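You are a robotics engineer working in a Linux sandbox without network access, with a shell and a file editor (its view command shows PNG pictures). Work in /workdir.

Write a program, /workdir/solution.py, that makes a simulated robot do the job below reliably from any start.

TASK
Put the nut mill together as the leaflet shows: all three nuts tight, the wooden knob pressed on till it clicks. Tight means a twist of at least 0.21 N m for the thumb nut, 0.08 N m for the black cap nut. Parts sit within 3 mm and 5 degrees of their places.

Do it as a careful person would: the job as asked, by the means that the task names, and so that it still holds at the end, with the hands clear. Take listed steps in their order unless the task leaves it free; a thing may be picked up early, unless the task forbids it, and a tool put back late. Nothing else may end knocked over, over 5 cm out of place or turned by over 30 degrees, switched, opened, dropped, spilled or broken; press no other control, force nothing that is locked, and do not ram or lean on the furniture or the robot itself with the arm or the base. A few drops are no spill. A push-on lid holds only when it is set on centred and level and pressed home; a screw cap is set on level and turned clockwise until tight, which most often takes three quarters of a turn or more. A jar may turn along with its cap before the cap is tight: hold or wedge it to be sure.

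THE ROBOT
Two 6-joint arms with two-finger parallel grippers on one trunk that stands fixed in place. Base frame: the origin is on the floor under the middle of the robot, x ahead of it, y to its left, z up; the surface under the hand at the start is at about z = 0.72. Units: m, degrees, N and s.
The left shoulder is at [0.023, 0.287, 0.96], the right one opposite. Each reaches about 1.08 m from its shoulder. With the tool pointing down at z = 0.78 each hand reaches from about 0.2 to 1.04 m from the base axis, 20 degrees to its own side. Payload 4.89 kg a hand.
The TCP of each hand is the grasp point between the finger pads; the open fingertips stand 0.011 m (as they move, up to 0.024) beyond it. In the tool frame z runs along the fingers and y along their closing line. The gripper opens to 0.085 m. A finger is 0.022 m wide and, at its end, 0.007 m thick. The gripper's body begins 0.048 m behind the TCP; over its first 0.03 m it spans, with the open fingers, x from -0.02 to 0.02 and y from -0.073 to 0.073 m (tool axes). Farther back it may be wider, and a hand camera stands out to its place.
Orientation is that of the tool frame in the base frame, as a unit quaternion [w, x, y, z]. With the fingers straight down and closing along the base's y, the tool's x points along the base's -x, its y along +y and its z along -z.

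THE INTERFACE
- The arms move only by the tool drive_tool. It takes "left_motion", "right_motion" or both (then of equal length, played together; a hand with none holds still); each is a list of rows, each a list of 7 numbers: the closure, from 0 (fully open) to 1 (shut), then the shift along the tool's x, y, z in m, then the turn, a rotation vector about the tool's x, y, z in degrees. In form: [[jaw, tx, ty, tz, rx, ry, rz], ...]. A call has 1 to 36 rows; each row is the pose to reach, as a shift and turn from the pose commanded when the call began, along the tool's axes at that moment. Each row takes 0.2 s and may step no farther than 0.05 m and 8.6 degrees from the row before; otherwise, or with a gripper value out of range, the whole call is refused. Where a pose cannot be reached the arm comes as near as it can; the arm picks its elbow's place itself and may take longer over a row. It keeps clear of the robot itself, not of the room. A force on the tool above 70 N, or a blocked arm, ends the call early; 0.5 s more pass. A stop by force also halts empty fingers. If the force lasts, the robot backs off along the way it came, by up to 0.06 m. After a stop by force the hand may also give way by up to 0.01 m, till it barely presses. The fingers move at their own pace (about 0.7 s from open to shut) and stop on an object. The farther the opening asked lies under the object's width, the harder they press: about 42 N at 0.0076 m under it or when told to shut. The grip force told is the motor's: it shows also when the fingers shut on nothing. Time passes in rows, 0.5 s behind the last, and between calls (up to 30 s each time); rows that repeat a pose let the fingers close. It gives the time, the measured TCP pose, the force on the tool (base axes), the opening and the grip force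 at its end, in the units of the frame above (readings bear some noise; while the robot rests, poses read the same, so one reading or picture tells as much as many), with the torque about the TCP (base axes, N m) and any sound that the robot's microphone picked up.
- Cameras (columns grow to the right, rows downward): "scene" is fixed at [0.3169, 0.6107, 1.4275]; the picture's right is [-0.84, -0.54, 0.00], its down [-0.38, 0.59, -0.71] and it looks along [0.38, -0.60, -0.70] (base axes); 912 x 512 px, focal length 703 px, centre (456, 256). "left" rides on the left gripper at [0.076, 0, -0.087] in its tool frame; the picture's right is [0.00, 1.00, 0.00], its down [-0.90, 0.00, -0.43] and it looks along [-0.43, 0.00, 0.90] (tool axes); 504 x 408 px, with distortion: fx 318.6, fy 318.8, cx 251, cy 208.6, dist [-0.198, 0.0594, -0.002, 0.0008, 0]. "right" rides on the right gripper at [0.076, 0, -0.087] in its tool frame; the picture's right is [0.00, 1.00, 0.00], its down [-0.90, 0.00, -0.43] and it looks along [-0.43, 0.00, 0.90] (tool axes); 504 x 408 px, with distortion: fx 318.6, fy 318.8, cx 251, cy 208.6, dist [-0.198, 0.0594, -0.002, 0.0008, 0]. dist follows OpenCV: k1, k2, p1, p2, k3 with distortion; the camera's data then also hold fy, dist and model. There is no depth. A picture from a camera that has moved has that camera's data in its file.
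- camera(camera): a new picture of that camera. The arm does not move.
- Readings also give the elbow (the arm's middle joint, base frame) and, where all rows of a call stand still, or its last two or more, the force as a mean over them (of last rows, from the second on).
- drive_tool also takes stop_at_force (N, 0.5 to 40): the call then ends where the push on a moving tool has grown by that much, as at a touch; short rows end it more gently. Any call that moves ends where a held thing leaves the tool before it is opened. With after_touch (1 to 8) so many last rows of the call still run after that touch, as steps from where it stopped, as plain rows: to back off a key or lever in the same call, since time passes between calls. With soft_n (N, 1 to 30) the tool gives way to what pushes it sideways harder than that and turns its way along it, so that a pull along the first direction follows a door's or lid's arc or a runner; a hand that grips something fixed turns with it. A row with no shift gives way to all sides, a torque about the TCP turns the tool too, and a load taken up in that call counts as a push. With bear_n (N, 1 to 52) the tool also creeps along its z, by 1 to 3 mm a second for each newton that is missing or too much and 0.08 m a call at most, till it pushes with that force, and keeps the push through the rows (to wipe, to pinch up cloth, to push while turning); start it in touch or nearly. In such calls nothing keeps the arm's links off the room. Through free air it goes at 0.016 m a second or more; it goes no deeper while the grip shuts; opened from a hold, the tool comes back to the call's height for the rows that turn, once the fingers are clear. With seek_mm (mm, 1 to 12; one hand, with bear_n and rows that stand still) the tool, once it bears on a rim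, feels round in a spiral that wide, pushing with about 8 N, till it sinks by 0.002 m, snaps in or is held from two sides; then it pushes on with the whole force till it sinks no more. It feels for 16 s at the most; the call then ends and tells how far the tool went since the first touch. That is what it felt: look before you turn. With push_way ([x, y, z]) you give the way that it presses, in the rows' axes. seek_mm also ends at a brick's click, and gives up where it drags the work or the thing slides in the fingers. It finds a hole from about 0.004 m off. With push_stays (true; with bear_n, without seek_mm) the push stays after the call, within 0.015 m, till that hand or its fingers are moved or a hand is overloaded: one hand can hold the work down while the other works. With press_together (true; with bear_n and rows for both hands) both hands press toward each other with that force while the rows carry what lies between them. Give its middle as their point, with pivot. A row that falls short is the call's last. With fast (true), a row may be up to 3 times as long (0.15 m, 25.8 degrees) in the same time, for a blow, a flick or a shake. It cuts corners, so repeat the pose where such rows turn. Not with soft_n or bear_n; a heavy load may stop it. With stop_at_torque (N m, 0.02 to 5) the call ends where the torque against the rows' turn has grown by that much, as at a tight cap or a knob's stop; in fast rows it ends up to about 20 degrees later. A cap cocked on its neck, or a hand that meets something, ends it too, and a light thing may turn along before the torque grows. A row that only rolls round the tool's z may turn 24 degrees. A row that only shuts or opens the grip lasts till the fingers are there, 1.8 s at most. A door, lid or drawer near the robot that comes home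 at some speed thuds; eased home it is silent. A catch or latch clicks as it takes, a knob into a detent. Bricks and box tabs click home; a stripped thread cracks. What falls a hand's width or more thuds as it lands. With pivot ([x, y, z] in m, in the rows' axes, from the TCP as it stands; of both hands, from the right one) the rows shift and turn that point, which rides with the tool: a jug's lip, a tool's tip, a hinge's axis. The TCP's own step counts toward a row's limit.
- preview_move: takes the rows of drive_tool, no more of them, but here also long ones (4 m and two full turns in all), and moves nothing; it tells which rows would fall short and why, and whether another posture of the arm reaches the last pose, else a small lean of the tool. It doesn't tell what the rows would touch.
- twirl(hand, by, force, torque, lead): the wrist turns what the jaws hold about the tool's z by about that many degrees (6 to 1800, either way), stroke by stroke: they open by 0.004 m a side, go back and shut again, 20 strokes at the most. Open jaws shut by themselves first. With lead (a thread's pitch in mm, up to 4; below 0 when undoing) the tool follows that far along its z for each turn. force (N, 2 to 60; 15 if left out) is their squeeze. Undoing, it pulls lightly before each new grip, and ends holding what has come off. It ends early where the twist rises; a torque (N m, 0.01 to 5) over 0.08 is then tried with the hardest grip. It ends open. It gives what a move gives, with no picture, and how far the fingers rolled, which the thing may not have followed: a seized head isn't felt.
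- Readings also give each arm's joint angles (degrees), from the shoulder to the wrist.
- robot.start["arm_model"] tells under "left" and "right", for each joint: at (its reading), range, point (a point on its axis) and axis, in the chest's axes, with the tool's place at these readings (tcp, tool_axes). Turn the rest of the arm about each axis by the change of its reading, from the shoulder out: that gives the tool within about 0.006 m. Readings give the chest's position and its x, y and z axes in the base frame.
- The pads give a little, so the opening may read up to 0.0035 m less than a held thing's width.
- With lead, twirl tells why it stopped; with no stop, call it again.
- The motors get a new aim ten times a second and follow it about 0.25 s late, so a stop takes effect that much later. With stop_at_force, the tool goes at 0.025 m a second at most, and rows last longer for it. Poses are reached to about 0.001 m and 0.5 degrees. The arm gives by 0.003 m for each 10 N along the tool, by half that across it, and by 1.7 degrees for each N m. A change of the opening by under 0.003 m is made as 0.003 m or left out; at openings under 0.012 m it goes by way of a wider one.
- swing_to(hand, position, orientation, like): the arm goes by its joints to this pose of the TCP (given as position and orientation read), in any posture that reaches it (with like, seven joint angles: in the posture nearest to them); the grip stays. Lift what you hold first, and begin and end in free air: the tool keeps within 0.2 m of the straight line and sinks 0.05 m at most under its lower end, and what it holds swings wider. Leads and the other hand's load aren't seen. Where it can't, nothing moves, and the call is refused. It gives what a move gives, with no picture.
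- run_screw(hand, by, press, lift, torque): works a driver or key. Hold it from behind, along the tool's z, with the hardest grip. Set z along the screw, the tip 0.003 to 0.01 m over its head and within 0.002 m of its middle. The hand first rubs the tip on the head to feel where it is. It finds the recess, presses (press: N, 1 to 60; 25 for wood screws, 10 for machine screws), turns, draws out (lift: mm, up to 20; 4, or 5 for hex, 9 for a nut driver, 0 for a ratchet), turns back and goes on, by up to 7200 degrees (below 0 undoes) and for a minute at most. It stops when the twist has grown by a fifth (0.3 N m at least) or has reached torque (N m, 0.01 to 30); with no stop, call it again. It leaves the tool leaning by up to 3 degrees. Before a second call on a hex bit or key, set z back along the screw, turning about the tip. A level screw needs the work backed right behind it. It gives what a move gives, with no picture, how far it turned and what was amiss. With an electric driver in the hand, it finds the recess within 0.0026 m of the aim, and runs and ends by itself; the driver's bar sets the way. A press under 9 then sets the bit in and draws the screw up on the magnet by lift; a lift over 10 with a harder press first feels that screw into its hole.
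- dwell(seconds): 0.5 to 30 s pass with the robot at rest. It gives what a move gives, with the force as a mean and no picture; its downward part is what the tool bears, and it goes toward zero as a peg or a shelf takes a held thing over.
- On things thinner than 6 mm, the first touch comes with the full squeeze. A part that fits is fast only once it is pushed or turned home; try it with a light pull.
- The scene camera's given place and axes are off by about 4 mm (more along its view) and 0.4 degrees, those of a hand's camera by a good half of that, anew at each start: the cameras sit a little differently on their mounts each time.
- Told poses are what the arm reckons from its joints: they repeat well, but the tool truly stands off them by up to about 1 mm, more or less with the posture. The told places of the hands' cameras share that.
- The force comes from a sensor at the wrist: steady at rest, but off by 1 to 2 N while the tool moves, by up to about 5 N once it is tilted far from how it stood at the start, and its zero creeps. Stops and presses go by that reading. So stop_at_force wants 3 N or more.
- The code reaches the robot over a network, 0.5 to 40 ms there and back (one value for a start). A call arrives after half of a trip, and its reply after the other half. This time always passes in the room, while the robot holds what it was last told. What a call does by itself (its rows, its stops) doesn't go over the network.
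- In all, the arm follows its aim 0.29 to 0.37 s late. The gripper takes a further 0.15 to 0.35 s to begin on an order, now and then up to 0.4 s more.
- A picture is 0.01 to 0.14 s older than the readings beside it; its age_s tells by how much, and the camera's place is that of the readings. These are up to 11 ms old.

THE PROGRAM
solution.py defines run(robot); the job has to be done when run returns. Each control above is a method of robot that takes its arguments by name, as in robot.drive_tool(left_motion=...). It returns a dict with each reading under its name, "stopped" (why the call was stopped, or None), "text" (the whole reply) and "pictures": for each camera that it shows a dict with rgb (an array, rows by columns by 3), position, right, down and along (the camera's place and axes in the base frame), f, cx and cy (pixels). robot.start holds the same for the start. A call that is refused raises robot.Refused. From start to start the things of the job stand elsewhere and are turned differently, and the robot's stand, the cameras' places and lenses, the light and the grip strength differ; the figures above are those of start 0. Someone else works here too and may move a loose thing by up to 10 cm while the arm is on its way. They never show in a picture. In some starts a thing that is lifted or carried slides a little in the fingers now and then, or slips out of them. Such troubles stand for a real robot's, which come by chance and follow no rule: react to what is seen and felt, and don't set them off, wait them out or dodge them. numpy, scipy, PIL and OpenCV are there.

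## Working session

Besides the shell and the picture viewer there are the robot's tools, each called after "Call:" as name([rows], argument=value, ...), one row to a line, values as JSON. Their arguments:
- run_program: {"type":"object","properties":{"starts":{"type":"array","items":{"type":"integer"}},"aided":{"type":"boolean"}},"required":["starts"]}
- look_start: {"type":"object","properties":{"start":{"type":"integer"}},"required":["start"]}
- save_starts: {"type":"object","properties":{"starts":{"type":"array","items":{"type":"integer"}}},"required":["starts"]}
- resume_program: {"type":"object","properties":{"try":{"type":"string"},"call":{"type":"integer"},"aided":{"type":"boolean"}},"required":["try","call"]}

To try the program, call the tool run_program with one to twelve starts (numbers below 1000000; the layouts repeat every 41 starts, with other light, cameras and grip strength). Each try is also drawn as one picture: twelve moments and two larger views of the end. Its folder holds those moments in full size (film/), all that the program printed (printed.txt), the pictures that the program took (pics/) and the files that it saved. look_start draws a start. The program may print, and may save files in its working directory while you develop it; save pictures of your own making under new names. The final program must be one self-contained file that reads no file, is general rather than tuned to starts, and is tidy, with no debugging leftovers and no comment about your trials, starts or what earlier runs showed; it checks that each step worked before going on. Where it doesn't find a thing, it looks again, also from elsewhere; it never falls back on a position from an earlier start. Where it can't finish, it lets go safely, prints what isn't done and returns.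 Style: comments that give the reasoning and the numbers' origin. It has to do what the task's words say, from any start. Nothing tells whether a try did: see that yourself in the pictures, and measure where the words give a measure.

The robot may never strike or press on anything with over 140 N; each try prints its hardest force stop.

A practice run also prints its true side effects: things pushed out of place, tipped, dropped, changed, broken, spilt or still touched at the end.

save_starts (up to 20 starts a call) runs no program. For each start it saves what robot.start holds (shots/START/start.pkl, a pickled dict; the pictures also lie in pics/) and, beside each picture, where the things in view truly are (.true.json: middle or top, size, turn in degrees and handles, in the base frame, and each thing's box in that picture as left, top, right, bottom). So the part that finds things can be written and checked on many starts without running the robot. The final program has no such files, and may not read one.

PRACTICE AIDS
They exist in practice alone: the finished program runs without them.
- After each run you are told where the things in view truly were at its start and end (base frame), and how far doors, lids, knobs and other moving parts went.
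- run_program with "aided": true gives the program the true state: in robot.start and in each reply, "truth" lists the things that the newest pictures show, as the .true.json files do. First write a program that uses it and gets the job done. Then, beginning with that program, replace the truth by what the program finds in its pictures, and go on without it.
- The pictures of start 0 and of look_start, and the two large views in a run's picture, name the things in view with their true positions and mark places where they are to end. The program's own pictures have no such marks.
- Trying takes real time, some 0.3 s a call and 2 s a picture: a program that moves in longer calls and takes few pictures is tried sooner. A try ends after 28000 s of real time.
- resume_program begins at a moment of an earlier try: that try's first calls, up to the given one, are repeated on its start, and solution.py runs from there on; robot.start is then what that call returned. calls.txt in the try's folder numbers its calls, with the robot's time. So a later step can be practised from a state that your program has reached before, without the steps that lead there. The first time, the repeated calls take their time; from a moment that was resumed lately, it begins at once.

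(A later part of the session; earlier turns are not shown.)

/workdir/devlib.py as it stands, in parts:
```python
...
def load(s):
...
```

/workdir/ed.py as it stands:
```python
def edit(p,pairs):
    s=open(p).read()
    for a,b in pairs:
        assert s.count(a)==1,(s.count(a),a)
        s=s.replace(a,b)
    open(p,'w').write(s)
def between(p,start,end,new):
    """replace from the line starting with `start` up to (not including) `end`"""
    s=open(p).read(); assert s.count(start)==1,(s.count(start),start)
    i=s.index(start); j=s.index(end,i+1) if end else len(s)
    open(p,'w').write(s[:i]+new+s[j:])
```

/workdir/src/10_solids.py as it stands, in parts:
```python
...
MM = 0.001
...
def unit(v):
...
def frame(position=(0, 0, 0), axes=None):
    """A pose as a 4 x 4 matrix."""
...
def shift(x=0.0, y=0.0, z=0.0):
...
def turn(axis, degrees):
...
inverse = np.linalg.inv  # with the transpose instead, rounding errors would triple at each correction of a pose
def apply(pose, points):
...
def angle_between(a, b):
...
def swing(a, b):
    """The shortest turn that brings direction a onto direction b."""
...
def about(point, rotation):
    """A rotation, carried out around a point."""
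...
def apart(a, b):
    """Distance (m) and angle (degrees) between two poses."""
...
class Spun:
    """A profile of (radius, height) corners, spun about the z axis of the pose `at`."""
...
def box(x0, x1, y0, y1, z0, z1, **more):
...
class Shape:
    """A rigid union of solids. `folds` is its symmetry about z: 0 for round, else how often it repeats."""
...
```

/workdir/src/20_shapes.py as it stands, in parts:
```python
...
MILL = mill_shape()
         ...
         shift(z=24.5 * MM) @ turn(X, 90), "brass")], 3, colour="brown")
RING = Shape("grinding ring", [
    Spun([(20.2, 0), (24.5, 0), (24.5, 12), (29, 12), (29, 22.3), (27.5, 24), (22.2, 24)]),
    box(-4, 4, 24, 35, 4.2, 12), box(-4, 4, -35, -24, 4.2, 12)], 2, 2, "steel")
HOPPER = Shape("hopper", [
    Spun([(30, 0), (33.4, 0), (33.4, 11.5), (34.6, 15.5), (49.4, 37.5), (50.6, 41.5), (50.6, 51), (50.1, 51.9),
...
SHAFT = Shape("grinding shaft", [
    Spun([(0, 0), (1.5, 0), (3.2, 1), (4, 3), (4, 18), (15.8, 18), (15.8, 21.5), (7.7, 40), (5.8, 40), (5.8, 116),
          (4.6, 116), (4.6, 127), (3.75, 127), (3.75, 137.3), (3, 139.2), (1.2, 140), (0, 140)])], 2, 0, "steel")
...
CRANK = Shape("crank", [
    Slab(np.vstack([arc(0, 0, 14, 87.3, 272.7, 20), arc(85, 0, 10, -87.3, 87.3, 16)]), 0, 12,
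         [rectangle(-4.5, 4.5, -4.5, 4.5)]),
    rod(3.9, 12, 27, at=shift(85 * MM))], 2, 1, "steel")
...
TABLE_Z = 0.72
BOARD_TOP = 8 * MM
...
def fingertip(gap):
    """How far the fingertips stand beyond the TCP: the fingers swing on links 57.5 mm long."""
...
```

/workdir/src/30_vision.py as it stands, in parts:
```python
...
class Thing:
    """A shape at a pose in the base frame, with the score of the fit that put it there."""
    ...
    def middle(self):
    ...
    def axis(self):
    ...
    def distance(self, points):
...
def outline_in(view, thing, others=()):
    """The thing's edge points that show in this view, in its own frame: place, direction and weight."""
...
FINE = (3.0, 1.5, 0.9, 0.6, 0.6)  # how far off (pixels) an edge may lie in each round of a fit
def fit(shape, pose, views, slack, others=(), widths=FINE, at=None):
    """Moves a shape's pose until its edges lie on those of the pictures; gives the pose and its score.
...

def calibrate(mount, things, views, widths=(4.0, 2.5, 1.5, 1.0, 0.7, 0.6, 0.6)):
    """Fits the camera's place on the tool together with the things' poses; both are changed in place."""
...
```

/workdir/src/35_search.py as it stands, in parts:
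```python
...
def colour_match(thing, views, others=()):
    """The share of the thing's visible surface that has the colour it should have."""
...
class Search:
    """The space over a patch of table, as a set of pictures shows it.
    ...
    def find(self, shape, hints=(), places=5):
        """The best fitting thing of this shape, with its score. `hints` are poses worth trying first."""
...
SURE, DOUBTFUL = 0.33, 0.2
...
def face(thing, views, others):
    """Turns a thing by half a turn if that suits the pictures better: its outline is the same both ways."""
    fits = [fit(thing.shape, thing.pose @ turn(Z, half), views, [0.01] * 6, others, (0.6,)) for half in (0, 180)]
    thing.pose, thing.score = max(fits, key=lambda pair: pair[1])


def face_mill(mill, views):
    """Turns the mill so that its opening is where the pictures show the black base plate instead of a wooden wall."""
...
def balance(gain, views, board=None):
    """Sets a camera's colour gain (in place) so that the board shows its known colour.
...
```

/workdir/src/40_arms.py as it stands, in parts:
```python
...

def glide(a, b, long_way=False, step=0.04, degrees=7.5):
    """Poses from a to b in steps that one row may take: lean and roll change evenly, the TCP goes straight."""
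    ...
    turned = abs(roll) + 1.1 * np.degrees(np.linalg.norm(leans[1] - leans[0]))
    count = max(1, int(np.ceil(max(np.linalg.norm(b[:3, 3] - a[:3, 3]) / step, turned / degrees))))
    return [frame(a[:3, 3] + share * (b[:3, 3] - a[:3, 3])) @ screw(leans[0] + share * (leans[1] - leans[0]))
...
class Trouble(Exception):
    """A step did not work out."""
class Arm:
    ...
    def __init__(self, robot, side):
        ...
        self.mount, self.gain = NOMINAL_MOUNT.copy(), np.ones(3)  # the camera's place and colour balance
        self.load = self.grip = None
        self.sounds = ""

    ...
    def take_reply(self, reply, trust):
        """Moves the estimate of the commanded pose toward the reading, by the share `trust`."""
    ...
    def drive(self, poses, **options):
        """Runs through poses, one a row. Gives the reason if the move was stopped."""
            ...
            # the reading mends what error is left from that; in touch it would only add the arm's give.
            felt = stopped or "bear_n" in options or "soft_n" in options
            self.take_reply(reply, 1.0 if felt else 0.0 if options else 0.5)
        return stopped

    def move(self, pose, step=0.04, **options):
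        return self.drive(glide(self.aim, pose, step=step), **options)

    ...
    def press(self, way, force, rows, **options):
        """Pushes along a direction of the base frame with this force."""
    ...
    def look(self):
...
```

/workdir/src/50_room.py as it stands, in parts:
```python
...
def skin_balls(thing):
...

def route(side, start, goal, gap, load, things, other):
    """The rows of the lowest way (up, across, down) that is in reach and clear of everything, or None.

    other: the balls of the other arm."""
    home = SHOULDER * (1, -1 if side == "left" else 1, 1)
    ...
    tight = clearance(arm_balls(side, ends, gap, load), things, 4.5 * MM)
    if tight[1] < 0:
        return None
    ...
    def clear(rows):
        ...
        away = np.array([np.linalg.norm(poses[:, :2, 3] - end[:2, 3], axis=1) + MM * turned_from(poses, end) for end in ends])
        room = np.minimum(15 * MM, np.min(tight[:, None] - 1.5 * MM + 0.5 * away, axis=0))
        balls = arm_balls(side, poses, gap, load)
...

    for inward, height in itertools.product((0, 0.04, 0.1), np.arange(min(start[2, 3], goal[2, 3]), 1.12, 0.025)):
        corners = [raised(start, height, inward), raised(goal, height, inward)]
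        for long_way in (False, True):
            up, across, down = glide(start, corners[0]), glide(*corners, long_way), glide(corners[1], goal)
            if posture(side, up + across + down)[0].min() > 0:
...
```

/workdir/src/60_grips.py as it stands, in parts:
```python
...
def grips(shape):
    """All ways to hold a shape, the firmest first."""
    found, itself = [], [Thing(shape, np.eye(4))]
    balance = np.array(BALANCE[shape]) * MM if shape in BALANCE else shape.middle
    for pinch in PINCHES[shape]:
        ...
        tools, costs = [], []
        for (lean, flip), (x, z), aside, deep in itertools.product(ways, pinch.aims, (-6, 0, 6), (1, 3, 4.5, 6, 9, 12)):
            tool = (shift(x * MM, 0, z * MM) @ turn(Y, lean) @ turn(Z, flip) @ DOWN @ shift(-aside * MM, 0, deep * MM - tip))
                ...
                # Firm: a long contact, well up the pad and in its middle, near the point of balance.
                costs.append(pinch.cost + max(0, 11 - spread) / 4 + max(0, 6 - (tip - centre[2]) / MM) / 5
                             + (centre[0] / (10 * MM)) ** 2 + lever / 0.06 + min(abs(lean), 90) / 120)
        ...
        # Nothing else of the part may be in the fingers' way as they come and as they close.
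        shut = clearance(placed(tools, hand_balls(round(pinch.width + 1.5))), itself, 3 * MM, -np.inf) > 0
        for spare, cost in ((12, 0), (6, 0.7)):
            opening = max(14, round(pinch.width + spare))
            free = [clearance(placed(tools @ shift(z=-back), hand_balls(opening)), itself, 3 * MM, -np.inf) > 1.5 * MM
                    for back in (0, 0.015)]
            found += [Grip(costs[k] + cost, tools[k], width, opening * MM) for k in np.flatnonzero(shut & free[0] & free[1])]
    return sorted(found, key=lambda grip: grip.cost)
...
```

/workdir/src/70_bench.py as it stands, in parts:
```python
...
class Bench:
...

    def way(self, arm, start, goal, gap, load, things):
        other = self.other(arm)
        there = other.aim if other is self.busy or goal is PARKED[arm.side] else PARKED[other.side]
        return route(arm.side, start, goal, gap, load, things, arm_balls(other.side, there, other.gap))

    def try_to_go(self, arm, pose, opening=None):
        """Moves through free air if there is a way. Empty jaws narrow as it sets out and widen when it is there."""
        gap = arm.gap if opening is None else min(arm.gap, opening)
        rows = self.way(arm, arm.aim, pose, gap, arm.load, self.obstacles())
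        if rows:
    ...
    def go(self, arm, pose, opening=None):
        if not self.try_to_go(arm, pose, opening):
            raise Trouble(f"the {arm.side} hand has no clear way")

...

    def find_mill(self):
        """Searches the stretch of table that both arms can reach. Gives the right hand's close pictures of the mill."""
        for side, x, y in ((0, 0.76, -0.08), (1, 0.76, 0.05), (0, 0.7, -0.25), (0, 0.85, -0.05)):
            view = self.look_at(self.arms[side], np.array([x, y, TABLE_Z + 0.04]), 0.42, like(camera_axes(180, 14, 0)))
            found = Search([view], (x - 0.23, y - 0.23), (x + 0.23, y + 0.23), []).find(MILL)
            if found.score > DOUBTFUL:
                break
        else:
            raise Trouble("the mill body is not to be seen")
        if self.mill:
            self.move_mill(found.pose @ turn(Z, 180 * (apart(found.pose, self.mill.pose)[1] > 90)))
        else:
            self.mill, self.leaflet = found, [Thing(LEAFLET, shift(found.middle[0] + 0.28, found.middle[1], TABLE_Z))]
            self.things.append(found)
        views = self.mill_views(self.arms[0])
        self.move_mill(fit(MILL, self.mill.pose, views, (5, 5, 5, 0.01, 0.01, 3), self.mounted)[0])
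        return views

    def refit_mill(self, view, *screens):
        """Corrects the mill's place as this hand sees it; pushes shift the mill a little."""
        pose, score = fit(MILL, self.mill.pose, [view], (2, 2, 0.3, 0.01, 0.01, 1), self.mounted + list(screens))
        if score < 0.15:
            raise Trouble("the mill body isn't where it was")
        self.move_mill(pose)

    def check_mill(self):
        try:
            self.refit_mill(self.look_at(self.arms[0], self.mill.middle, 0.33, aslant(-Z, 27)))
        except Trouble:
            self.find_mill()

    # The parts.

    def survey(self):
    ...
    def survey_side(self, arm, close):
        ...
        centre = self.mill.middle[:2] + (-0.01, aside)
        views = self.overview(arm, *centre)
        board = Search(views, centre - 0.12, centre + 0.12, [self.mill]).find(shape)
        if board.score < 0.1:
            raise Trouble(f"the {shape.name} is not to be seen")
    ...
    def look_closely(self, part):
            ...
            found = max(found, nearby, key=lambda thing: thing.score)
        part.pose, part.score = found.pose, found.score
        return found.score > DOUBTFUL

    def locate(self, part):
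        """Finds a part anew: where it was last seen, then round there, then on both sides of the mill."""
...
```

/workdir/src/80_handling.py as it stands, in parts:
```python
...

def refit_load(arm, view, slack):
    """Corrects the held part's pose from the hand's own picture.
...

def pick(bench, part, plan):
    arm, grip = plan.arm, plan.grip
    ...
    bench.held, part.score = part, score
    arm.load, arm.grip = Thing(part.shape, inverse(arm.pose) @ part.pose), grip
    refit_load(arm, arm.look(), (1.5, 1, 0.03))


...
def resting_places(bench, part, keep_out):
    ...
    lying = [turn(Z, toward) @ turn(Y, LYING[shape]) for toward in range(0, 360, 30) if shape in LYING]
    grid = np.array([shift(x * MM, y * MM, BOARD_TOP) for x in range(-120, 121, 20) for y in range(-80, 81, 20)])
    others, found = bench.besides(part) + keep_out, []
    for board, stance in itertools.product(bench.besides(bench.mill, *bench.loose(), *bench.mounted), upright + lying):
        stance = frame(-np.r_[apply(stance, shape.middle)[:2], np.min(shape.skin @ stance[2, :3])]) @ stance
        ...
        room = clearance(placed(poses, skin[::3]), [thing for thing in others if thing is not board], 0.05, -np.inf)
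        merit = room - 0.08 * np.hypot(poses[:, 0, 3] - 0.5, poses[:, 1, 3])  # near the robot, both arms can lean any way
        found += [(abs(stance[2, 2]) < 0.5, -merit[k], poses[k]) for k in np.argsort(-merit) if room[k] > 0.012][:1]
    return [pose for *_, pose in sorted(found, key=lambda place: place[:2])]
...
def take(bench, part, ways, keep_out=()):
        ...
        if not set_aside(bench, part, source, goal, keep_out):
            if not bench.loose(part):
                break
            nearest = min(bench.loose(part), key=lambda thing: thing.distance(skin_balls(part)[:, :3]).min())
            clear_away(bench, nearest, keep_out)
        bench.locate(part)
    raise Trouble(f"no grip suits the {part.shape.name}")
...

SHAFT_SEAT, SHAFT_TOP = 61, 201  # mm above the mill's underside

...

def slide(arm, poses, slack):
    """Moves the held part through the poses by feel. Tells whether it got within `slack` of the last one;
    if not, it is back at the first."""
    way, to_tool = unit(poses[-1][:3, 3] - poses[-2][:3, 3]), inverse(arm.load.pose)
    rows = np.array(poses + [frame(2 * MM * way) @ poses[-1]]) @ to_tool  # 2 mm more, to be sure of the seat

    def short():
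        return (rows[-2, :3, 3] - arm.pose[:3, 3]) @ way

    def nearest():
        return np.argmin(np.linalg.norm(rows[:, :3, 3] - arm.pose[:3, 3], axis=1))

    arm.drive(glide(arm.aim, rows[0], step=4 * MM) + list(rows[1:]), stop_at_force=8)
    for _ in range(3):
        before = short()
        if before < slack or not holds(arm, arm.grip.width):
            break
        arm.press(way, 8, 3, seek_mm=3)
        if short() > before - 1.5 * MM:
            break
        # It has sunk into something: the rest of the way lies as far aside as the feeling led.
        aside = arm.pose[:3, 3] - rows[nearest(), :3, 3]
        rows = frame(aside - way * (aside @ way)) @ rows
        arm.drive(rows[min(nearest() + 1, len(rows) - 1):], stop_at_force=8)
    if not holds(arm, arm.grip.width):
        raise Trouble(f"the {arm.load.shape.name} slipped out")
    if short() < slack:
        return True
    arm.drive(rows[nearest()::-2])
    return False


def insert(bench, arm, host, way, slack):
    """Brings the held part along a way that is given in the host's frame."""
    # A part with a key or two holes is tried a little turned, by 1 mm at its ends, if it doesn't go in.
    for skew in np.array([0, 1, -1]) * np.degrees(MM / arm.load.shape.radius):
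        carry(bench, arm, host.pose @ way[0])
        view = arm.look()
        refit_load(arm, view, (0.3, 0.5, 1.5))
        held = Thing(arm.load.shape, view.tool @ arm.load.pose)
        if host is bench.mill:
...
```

```bash
cd /workdir && python - <<'EOF'
from ed import *
# ---- ring lugs
edit('src/20_shapes.py',[('''RING = Shape("grinding ring", [
    Spun([(20.2, 0), (24.5, 0), (24.5, 12), (29, 12), (29, 22.3), (27.5, 24), (22.2, 24)]),
    box(-4, 4, 24, 35, 4.2, 12), box(-4, 4, -35, -24, 4.2, 12)], 2, 2, "steel")
''','''BARREL = Shape("ring's barrel", [Spun([(20.2, 0), (24.5, 0), (24.5, 12), (29, 12), (29, 22.3), (27.5, 24), (22.2, 24)])])
LUGS = Shape("ring's lugs", [box(-4, 4, 24, 35, 4.2, 12), box(-4, 4, -35, -24, 4.2, 12)], 1, 2, "steel")
RING = Shape("grinding ring", BARREL.solids + LUGS.solids, 2, 2, "steel")
''')])
edit('src/35_search.py',[('''def face_mill(''','''def face_ring(ring, views, others):
    """Turns the ring to where its lugs are. They are too small a share of its outline to decide a fit of the whole."""
    others = others + [Thing(BARREL, ring.pose)]
    starts = [ring.pose @ turn(Z, spin) for spin in range(0, 180, 5)]
    ring.pose, _ = best_fit(LUGS, starts, views, (0.01, 0.01, 0.01, 0.01, 0.01, 3), others, FINE[1:])


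def face_mill('''),
('''    fits = [fit(thing.shape, thing.pose @ turn(Z, half), views, [0.01] * 6, others, (0.6,)) for half in (0, 180)]
    thing.pose, thing.score = max(fits, key=lambda pair: pair[1])
''','''    starts = [thing.pose, thing.pose @ turn(Z, 180)]
    thing.pose, thing.score = best_fit(thing.shape, starts, views, [0.01] * 6, others, (0.6,))
''')])
edit('src/30_vision.py',[('''def calibrate(''','''def best_fit(shape, starts, views, slack, others=(), widths=FINE):
    """The best of the fits from several starts, and its score. The slack counts in the shape's own frame."""
    return max((fit(shape, start, views, slack, others, widths, start) for start in starts), key=lambda pair: pair[1])


def calibrate(''')])
# ---- arms
edit('src/40_arms.py',[('''            self.take_reply(reply, 1.0 if felt else 0.0 if options else 0.5)
''','''            self.take_reply(reply, 1.0 if felt else 0.0 if options else 0.5)
            if not options and apart(self.aim, self.pose)[0] > 2.5 * MM:  # more than the arm ever lags
                self.aim = self.pose
'''),('''felt = stopped or "bear_n" in options or "soft_n" in options''','''felt = stopped or "bear_n" in options''')])
# ---- room
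edit('src/50_room.py',[('def route(side, start, goal, gap, load, things, other):','def route(side, start, goal, gap, load, things, other, leeway=0.0):'),
('''    other: the balls of the other arm."""''','''    other: the balls of the other arm. leeway: by how much the margins may be cut."""'''),
('if tight[1] < 0:','if tight[1] < -leeway:'),
('np.min(tight[:, None] - 1.5 * MM + 0.5 * away, axis=0))','np.min(tight[:, None] - 1.5 * MM + 0.5 * away, axis=0)) - leeway'),
('''    for inward, height in itertools.product((0, 0.04, 0.1)''','''    step = 0.02 if load else 0.04  # a part is carried at half the speed of the empty hand
    for inward, height in itertools.product((0, 0.04, 0.1)'''),
('''            up, across, down = glide(start, corners[0]), glide(*corners, long_way), glide(corners[1], goal)''',
'''            up, across, down = glide(start, corners[0], step), glide(*corners, step, long_way), glide(corners[1], goal, step)''')])
edit('src/40_arms.py',[('def glide(a, b, long_way=False, step=0.04, degrees=7.5):','def glide(a, b, step, long_way=False):'),
('turned / degrees))))','turned / 7.5))))'),('glide(self.aim, pose, step=step)','glide(self.aim, pose, step)')])
# ---- grips
edit('src/60_grips.py',[('(1, 3, 4.5, 6, 9, 12)','(1, 3, 4.5, 6, 9, 12, 15)'),
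('max(0, 6 - (tip - centre[2]) / MM) / 5','max(0, 8 - (tip - centre[2]) / MM) / 5'),
('''    found, itself = [], [Thing(shape, np.eye(4))]
''','''    def room(poses, gap_mm):
        return np.concatenate([clearance(placed(some, hand_balls(gap_mm)), [Thing(shape, np.eye(4))], 3 * MM, -np.inf)
                               for some in np.array_split(poses, 1 + len(poses) // 200)])

    found = []
'''),
('''        shut = clearance(placed(tools, hand_balls(round(pinch.width + 1.5))), itself, 3 * MM, -np.inf) > 0
''','''        shut = room(tools, round(pinch.width + 1.5)) > 0
'''),
('''            free = [clearance(placed(tools @ shift(z=-back), hand_balls(opening)), itself, 3 * MM, -np.inf) > 1.5 * MM
                    for back in (0, 0.015)]
            found += [Grip(costs[k] + cost, tools[k], width, opening * MM) for k in np.flatnonzero(shut & free[0] & free[1])]''',
'''            free = np.minimum(room(tools, opening), room(tools @ shift(z=-0.015), opening)) > 1.5 * MM
            found += [Grip(costs[k] + cost, tools[k], width, opening * MM) for k in np.flatnonzero(shut & free)]''')])
# ---- bench
edit('src/70_bench.py',[('def way(self, arm, start, goal, gap, load, things):','def way(self, arm, start, goal, gap, load, things, leeway=0.0):'),
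('arm_balls(other.side, there, other.gap))','arm_balls(other.side, there, other.gap), leeway)'),
('def try_to_go(self, arm, pose, opening=None):','def try_to_go(self, arm, pose, opening=None, leeway=0.0):'),
('gap, arm.load, self.obstacles())','gap, arm.load, self.obstacles(), leeway)'),
('''        if not self.try_to_go(arm, pose, opening):
''','''        # What was planned with a margin mustn't fail because a newer look has moved something by a mm or two.
        if not (self.try_to_go(arm, pose, opening) or self.try_to_go(arm, pose, opening, 3 * MM)):
''')])
between('src/70_bench.py','    def find_mill(self):','    def check_mill','''    def find_mill(self):
        """Searches the stretch of table that both arms can reach. Gives the right hand's close pictures of the mill."""
        found = Thing(MILL, np.eye(4))
        for side, x, y in ((0, 0.76, -0.08), (1, 0.76, 0.05), (0, 0.7, -0.25), (0, 0.85, -0.05)):
            arm = self.arms[side]
            view = self.look_at(arm, np.array([x, y, TABLE_Z + 0.04]), 0.42, like(camera_axes(180, 14, 0)))
            if not self.mill:
                balance(arm.gain, [view])
            search = Search([view], (x - 0.23, y - 0.23), (x + 0.23, y + 0.23), [])
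            found = max(found, search.find(MILL, [self.mill.pose] if self.mill else []), key=lambda thing: thing.score)
            if found.score > SURE:
                break
        if found.score < DOUBTFUL:
            raise Trouble("the mill body is not to be seen")
        if self.mill:
            self.move_mill(found.pose @ turn(Z, 180 * (apart(found.pose, self.mill.pose)[1] > 90)))
        else:
            self.mill, self.leaflet = found, [Thing(LEAFLET, shift(found.middle[0] + 0.28, found.middle[1], TABLE_Z))]
            self.things.append(found)
        views = self.mill_views(self.arms[0])
        self.move_mill(fit(MILL, self.mill.pose, views, (5, 5, 5, 0.01, 0.01, 3), self.mounted)[0])
        return views

    def refit_mill(self, view, *screens):
        """Corrects the mill's place as this hand sees it; pushes shift the mill a little."""
        screens = self.mounted + list(screens)
        pose, score = fit(MILL, self.mill.pose, [view], (2, 2, 0.3, 0.01, 0.01, 1), screens)
        if score > 0.15:
            self.move_mill(pose)
        elif len(outline_in(view, self.mill, screens)[0]) > 60:  # a hand that leans far may look past it
            raise Trouble("the mill body isn't where it was")

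''')
edit('src/70_bench.py',[('''        views = self.overview(arm, *centre)
        board =''','''        views = self.overview(arm, *centre)
        balance(arm.gain, views)
        board ='''),
('''        part.pose, part.score = found.pose, found.score
        return''','''        if shape is RING:
            face_ring(found, views, known)
        part.pose, part.score = found.pose, found.score
        return''')])
between('src/70_bench.py','    def locate(self, part):',None,'''    def review(self, x, y, part):
        """Searches a patch of table for a part, and for its neighbours if they too have moved. Tells whether it saw the part."""
        views = self.overview(self.nearer_arm((x, y)), x, y)
        near = [other for other in self.loose(part) if max(abs(other.middle[:2] - (x, y))) < 0.15]
        moved = [other for other in near if colour_match(other, views, [self.mill]) < 0.25]
        search = Search(views, (x - 0.21, y - 0.21), (x + 0.21, y + 0.21), self.besides(part, *moved))
        for thing in moved + [part]:
            found = search.find(thing.shape, [thing.pose])
            if found.score > 0.1:
                thing.pose = found.pose
                search.known.append(thing)
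        return part in search.known

    def locate(self, part):
        """Finds a part anew: where it was last seen, then round there, then on both sides of the mill."""
        if part.score > 0.1 and self.look_closely(part):
            return
        for x, y in [part.middle[:2]] + [self.mill.middle[:2] + (0, aside) for aside in (-0.28, 0.28, 0)]:
            if self.review(x, y, part) and self.look_closely(part):
                return
        part.score = 0.0
        raise Trouble(f"the {part.shape.name} is not to be seen")
''')
# ---- handling
between('src/80_handling.py','def refit_load(','def pick(','''def fit_load(arm, view, slack, change=np.eye(4), along=Z):
    """Fits the held part to the hand's own picture; gives its pose in the tool's frame and the score.

    slack (x, y, z in mm, swing in degrees) and change count between the pads, with z toward `along`."""
    shape, pads = arm.load.shape, shift(z=fingertip(arm.gap) - 6 * MM) @ swing(Z, along)
    wobble = 2 if shape.radius > 0.045 else 0.05  # a small part is too short to show a slight tilt
    start = view.tool @ pads @ change @ inverse(pads) @ arm.load.pose
    pose, score = fit(shape, start, [view], (*slack[:3], wobble, max(wobble, slack[3]), wobble), at=view.tool @ pads)
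    return inverse(view.tool) @ pose, score


def refit_load(arm, view):
    """Corrects the held part's pose. One picture hardly tells how far off a thing is, so it is only
    asked what may have happened: nothing, a slide along gravity, or a swing between the pads."""
    downs = [unit(-tool[2, :3] * (1, 0, 1)) for tool in (view.tool, arm.taken)]
    step = np.degrees(3 * MM / arm.load.shape.radius)
    moves = [fit_load(arm, view, (0.4, 0.5, 1, 2), shift(z=far * MM), down)
             for down in downs[:1 + (angle_between(*downs) > 15)] for far in range(-4, 11, 2)]
    moves += [fit_load(arm, view, (0.4, 0.5, 0.4, step), turn(Y, k * step)) for k in range(-8, 9) if abs(k * step) < 35]
    (pose, score), (moved, better) = fit_load(arm, view, (0.3, 0.5, 0.3, 0)), max(moves, key=lambda pair: pair[1])
    if max(score, better) > 0.15:
        arm.load.pose = moved if better > 1.15 * score + 0.03 else pose


''')
edit('src/80_handling.py',[('''    arm.load, arm.grip = Thing(part.shape, inverse(arm.pose) @ part.pose), grip
    refit_load(arm, arm.look(), (1.5, 1, 0.03))
''','''    arm.load, arm.grip, arm.taken = Thing(part.shape, inverse(arm.pose) @ part.pose), grip, arm.pose
    # The jaws may have pushed it aside, but it still rests at the same height.
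    pose, score = fit_load(arm, arm.look(), (1.5, 1, 0.05, 0), along=unit(-arm.pose[2, :3] * (1, 0, 1)))
    if score > 0.15:
        arm.load.pose = pose
'''),
('''    grid = np.array([shift(x * MM, y * MM, BOARD_TOP) for x in range(-120, 121, 20) for y in range(-80, 81, 20)])
''','''    headlong = [turn(Y, 180)] if part.axis[2] < -0.7 else []  # it may need room before it can be turned over
    grid = np.array([shift(x * MM, y * MM, BOARD_TOP) for x in range(-120, 121, 20) for y in range(-80, 81, 20)])
'''),
('upright + lying):','upright + lying + headlong):'),
('''        merit = room - 0.08 * np.hypot(poses[:, 0, 3] - 0.5, poses[:, 1, 3])  # near the robot, both arms can lean any way
''','''        # Best is a roomy place within easy reach of both arms, but not toward the table's edge.
        x, y = poses[:, :2, 3].T
        merit = np.minimum(room, 0.04) - 0.06 * np.hypot(x - 0.5, y) - 0.25 * np.maximum(0, board.middle[0] - x)
'''),
('(abs(stance[2, 2]) < 0.5, -merit[k]','(-round(stance[2, 2]), -merit[k]'),
('''            if not bench.loose(part):
                break
            nearest = min(bench.loose(part), key=lambda thing: thing.distance(skin_balls(part)[:, :3]).min())
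            clear_away(bench, nearest, keep_out)
''','''            gaps = {thing: thing.distance(skin_balls(part)[:, :3]).min() for thing in bench.loose(part)}
            if min(gaps.values(), default=1) > 0.1:
                break
            clear_away(bench, min(gaps, key=gaps.get), [*keep_out, Thing(part.shape, part.pose)])
''')])
edit('src/40_arms.py',[('''        self.load = self.grip = None
''','''        self.load = self.grip = self.taken = None  # what it holds, how, and the tool's pose when it took that
''')])
between('src/80_handling.py','SHAFT_SEAT, SHAFT_TOP',None,'''def slide(arm, poses, slack):
    """Moves the held part through the poses by feel. Tells whether it got within `slack` of the last one;
    if not, it is back at the first."""
    way, to_tool = unit(poses[-1][:3, 3] - poses[-2][:3, 3]), inverse(arm.load.pose)
    rows = np.array(poses + [frame(2 * MM * way) @ poses[-1]]) @ to_tool  # 2 mm more, to be sure of the seat

    def short():
        return (poses[-1] - arm.pose @ arm.load.pose)[:3, 3] @ way

    def nearest():
        return np.argmin(np.linalg.norm(rows[:, :3, 3] - arm.pose[:3, 3], axis=1))

    arm.drive(glide(arm.aim, rows[0], 4 * MM) + list(rows[1:]), stop_at_force=8)
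    groped = False
    for _ in range(3):
        before = short()
        if before < slack or not holds(arm, arm.grip.width):
            break
        arm.press(way, 8, 3, seek_mm=3)
        groped = True
        if short() > before - 1.5 * MM:
            break
        # It has sunk into something: the rest of the way lies as far aside as the feeling led.
        aside = arm.pose[:3, 3] - rows[nearest(), :3, 3]
        rows = frame(aside - way * (aside @ way)) @ rows
        arm.drive(rows[min(nearest() + 1, len(rows) - 1):], stop_at_force=8)
    if not holds(arm, arm.grip.width):
        raise Trouble(f"the {arm.load.shape.name} slipped out")
    if groped and short() < slack:
        # The hand also gets lower when the part tips in the fingers and goes down beside its place.
        refit_load(arm, arm.look())
        part = arm.pose @ arm.load.pose
        if angle_between(part[:3, 2], poses[-1][:3, 2]) > 12 or apart(part, poses[-1])[0] > slack + 5 * MM:
            slack = -np.inf
    if short() < slack:
        return True
    arm.drive(rows[nearest()::-2])
    return False


def insert(bench, arm, host, way, slack):
    """Brings the held part along a way that is given in the host's frame."""
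    # A part with a key or two holes is tried a little turned, by 1 mm at its ends, if it doesn't go in.
    for skew in np.array([0, 1, -1]) * np.degrees(MM / arm.load.shape.radius):
        carry(bench, arm, host.pose @ way[0])
        view = arm.look()
        refit_load(arm, view)
        held = Thing(arm.load.shape, view.tool @ arm.load.pose)
        if host is bench.mill:
            bench.refit_mill(view, held)
        else:
            refit_crank(bench, view, held)
        corners = host.pose @ way @ turn(Z, skew)
        if slide(arm, [pose for a, b in zip(corners, corners[1:]) for pose in between(a, b, 3 * MM)], slack):
            return
    raise Trouble(f"the {arm.load.shape.name} doesn't go in")


def refit_crank(bench, view, *screens, turns=(0, -4, 4)):
    """Corrects the crank's pose: it turns with the shaft, and sags until the cap nut is tight."""
    crank = bench.part(CRANK)
    screens = [part for part in bench.mounted if part not in (crank, bench.part(SHAFT))] + list(screens)
    starts = [about(crank.pose[:3, 3], turn(Z, angle)) @ crank.pose for angle in turns]
    pose, score = best_fit(CRANK, starts, [view], (1, 1, 0.05, 0.3, 1, 5), screens, (5, *FINE))
    if score < 0.15:
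        raise Trouble("the crank isn't where it was")
    crank.pose = pose


def height_above(bench, part, seat, view):
    """How far (m) the picture shows the part above its seat, or None if it doesn't show it there."""
    pose, score = fit(part.shape, seat, [view], (0.5, 0.5, 5, 2, 2, 1), bench.besides(part), at=seat)
    return pose[2, 3] - seat[2, 3] if score > 0.15 else None


def straight_down(seat, mouth, x=0):
    """The corners (mm) of the way to a seat that is so high, for a part that first meets something at `mouth`.
    From 24 mm above that, the camera still sees under the part."""
    return [(x, 0, z) for z in (mouth + 24, mouth + 6, seat)]


def lower_in(bench, part, host, corners, slack):
    """Takes a part, lowers it through the corners (mm, in the host's frame) and lets it go. Gives the arm and the seat.

    slack: from within so many mm it drops into place by itself, so the fingers needn't fit in all the way."""
    way = np.array([frame(np.multiply(corner, MM)) for corner in corners])
    spins = 4 if part.shape is CRANK else part.shape.folds or 24
    ends = np.array([way[0], shift(z=(slack - 1) * MM) @ way[-1]])
    plan = take(bench, part, np.array([host.pose @ ends @ turn(Z, 360 * k / spins) for k in range(spins)]))
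    way = way @ frame(axes=(inverse(host.pose) @ plan.way[-1])[:3, :3])
    insert(bench, plan.arm, host, way, slack * MM)
    let_go(bench, plan.arm)
    return plan.arm, host.pose @ way[-1]


def mount(bench, part, corners, slack=4.5):
    """Lowers a part onto its seat in the mill, unless it is there, and checks that it sits there."""
    if part in bench.mounted:
        return
    bench.locate(part)
    off = apply(inverse(bench.mill.pose), part.pose[:3, 3]) / MM - corners[-1]
    if np.linalg.norm(off[:2]) > 3.5 or abs(off[2]) > 2.5:
        arm, seat = lower_in(bench, part, bench.mill, corners, slack)
        height = height_above(bench, part, seat, arm.look())
        if height is None or height > 4.5 * MM:
            raise Trouble(f"the {part.shape.name} doesn't sit right")
        part.pose = seat
    bench.mounted.append(part)
''')
EOF
grep -n "glide(" src/*.py
```

```text
src/40_arms.py:39:def glide(a, b, step, long_way=False):
src/40_arms.py:118:        return self.drive(glide(self.aim, pose, step), **options)
src/50_room.py:88:            up, across, down = glide(start, corners[0], step), glide(*corners, step, long_way), glide(corners[1], goal, step)
src/80_handling.py:219:    arm.drive(glide(arm.aim, rows[0], 4 * MM) + list(rows[1:]), stop_at_force=8)
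```

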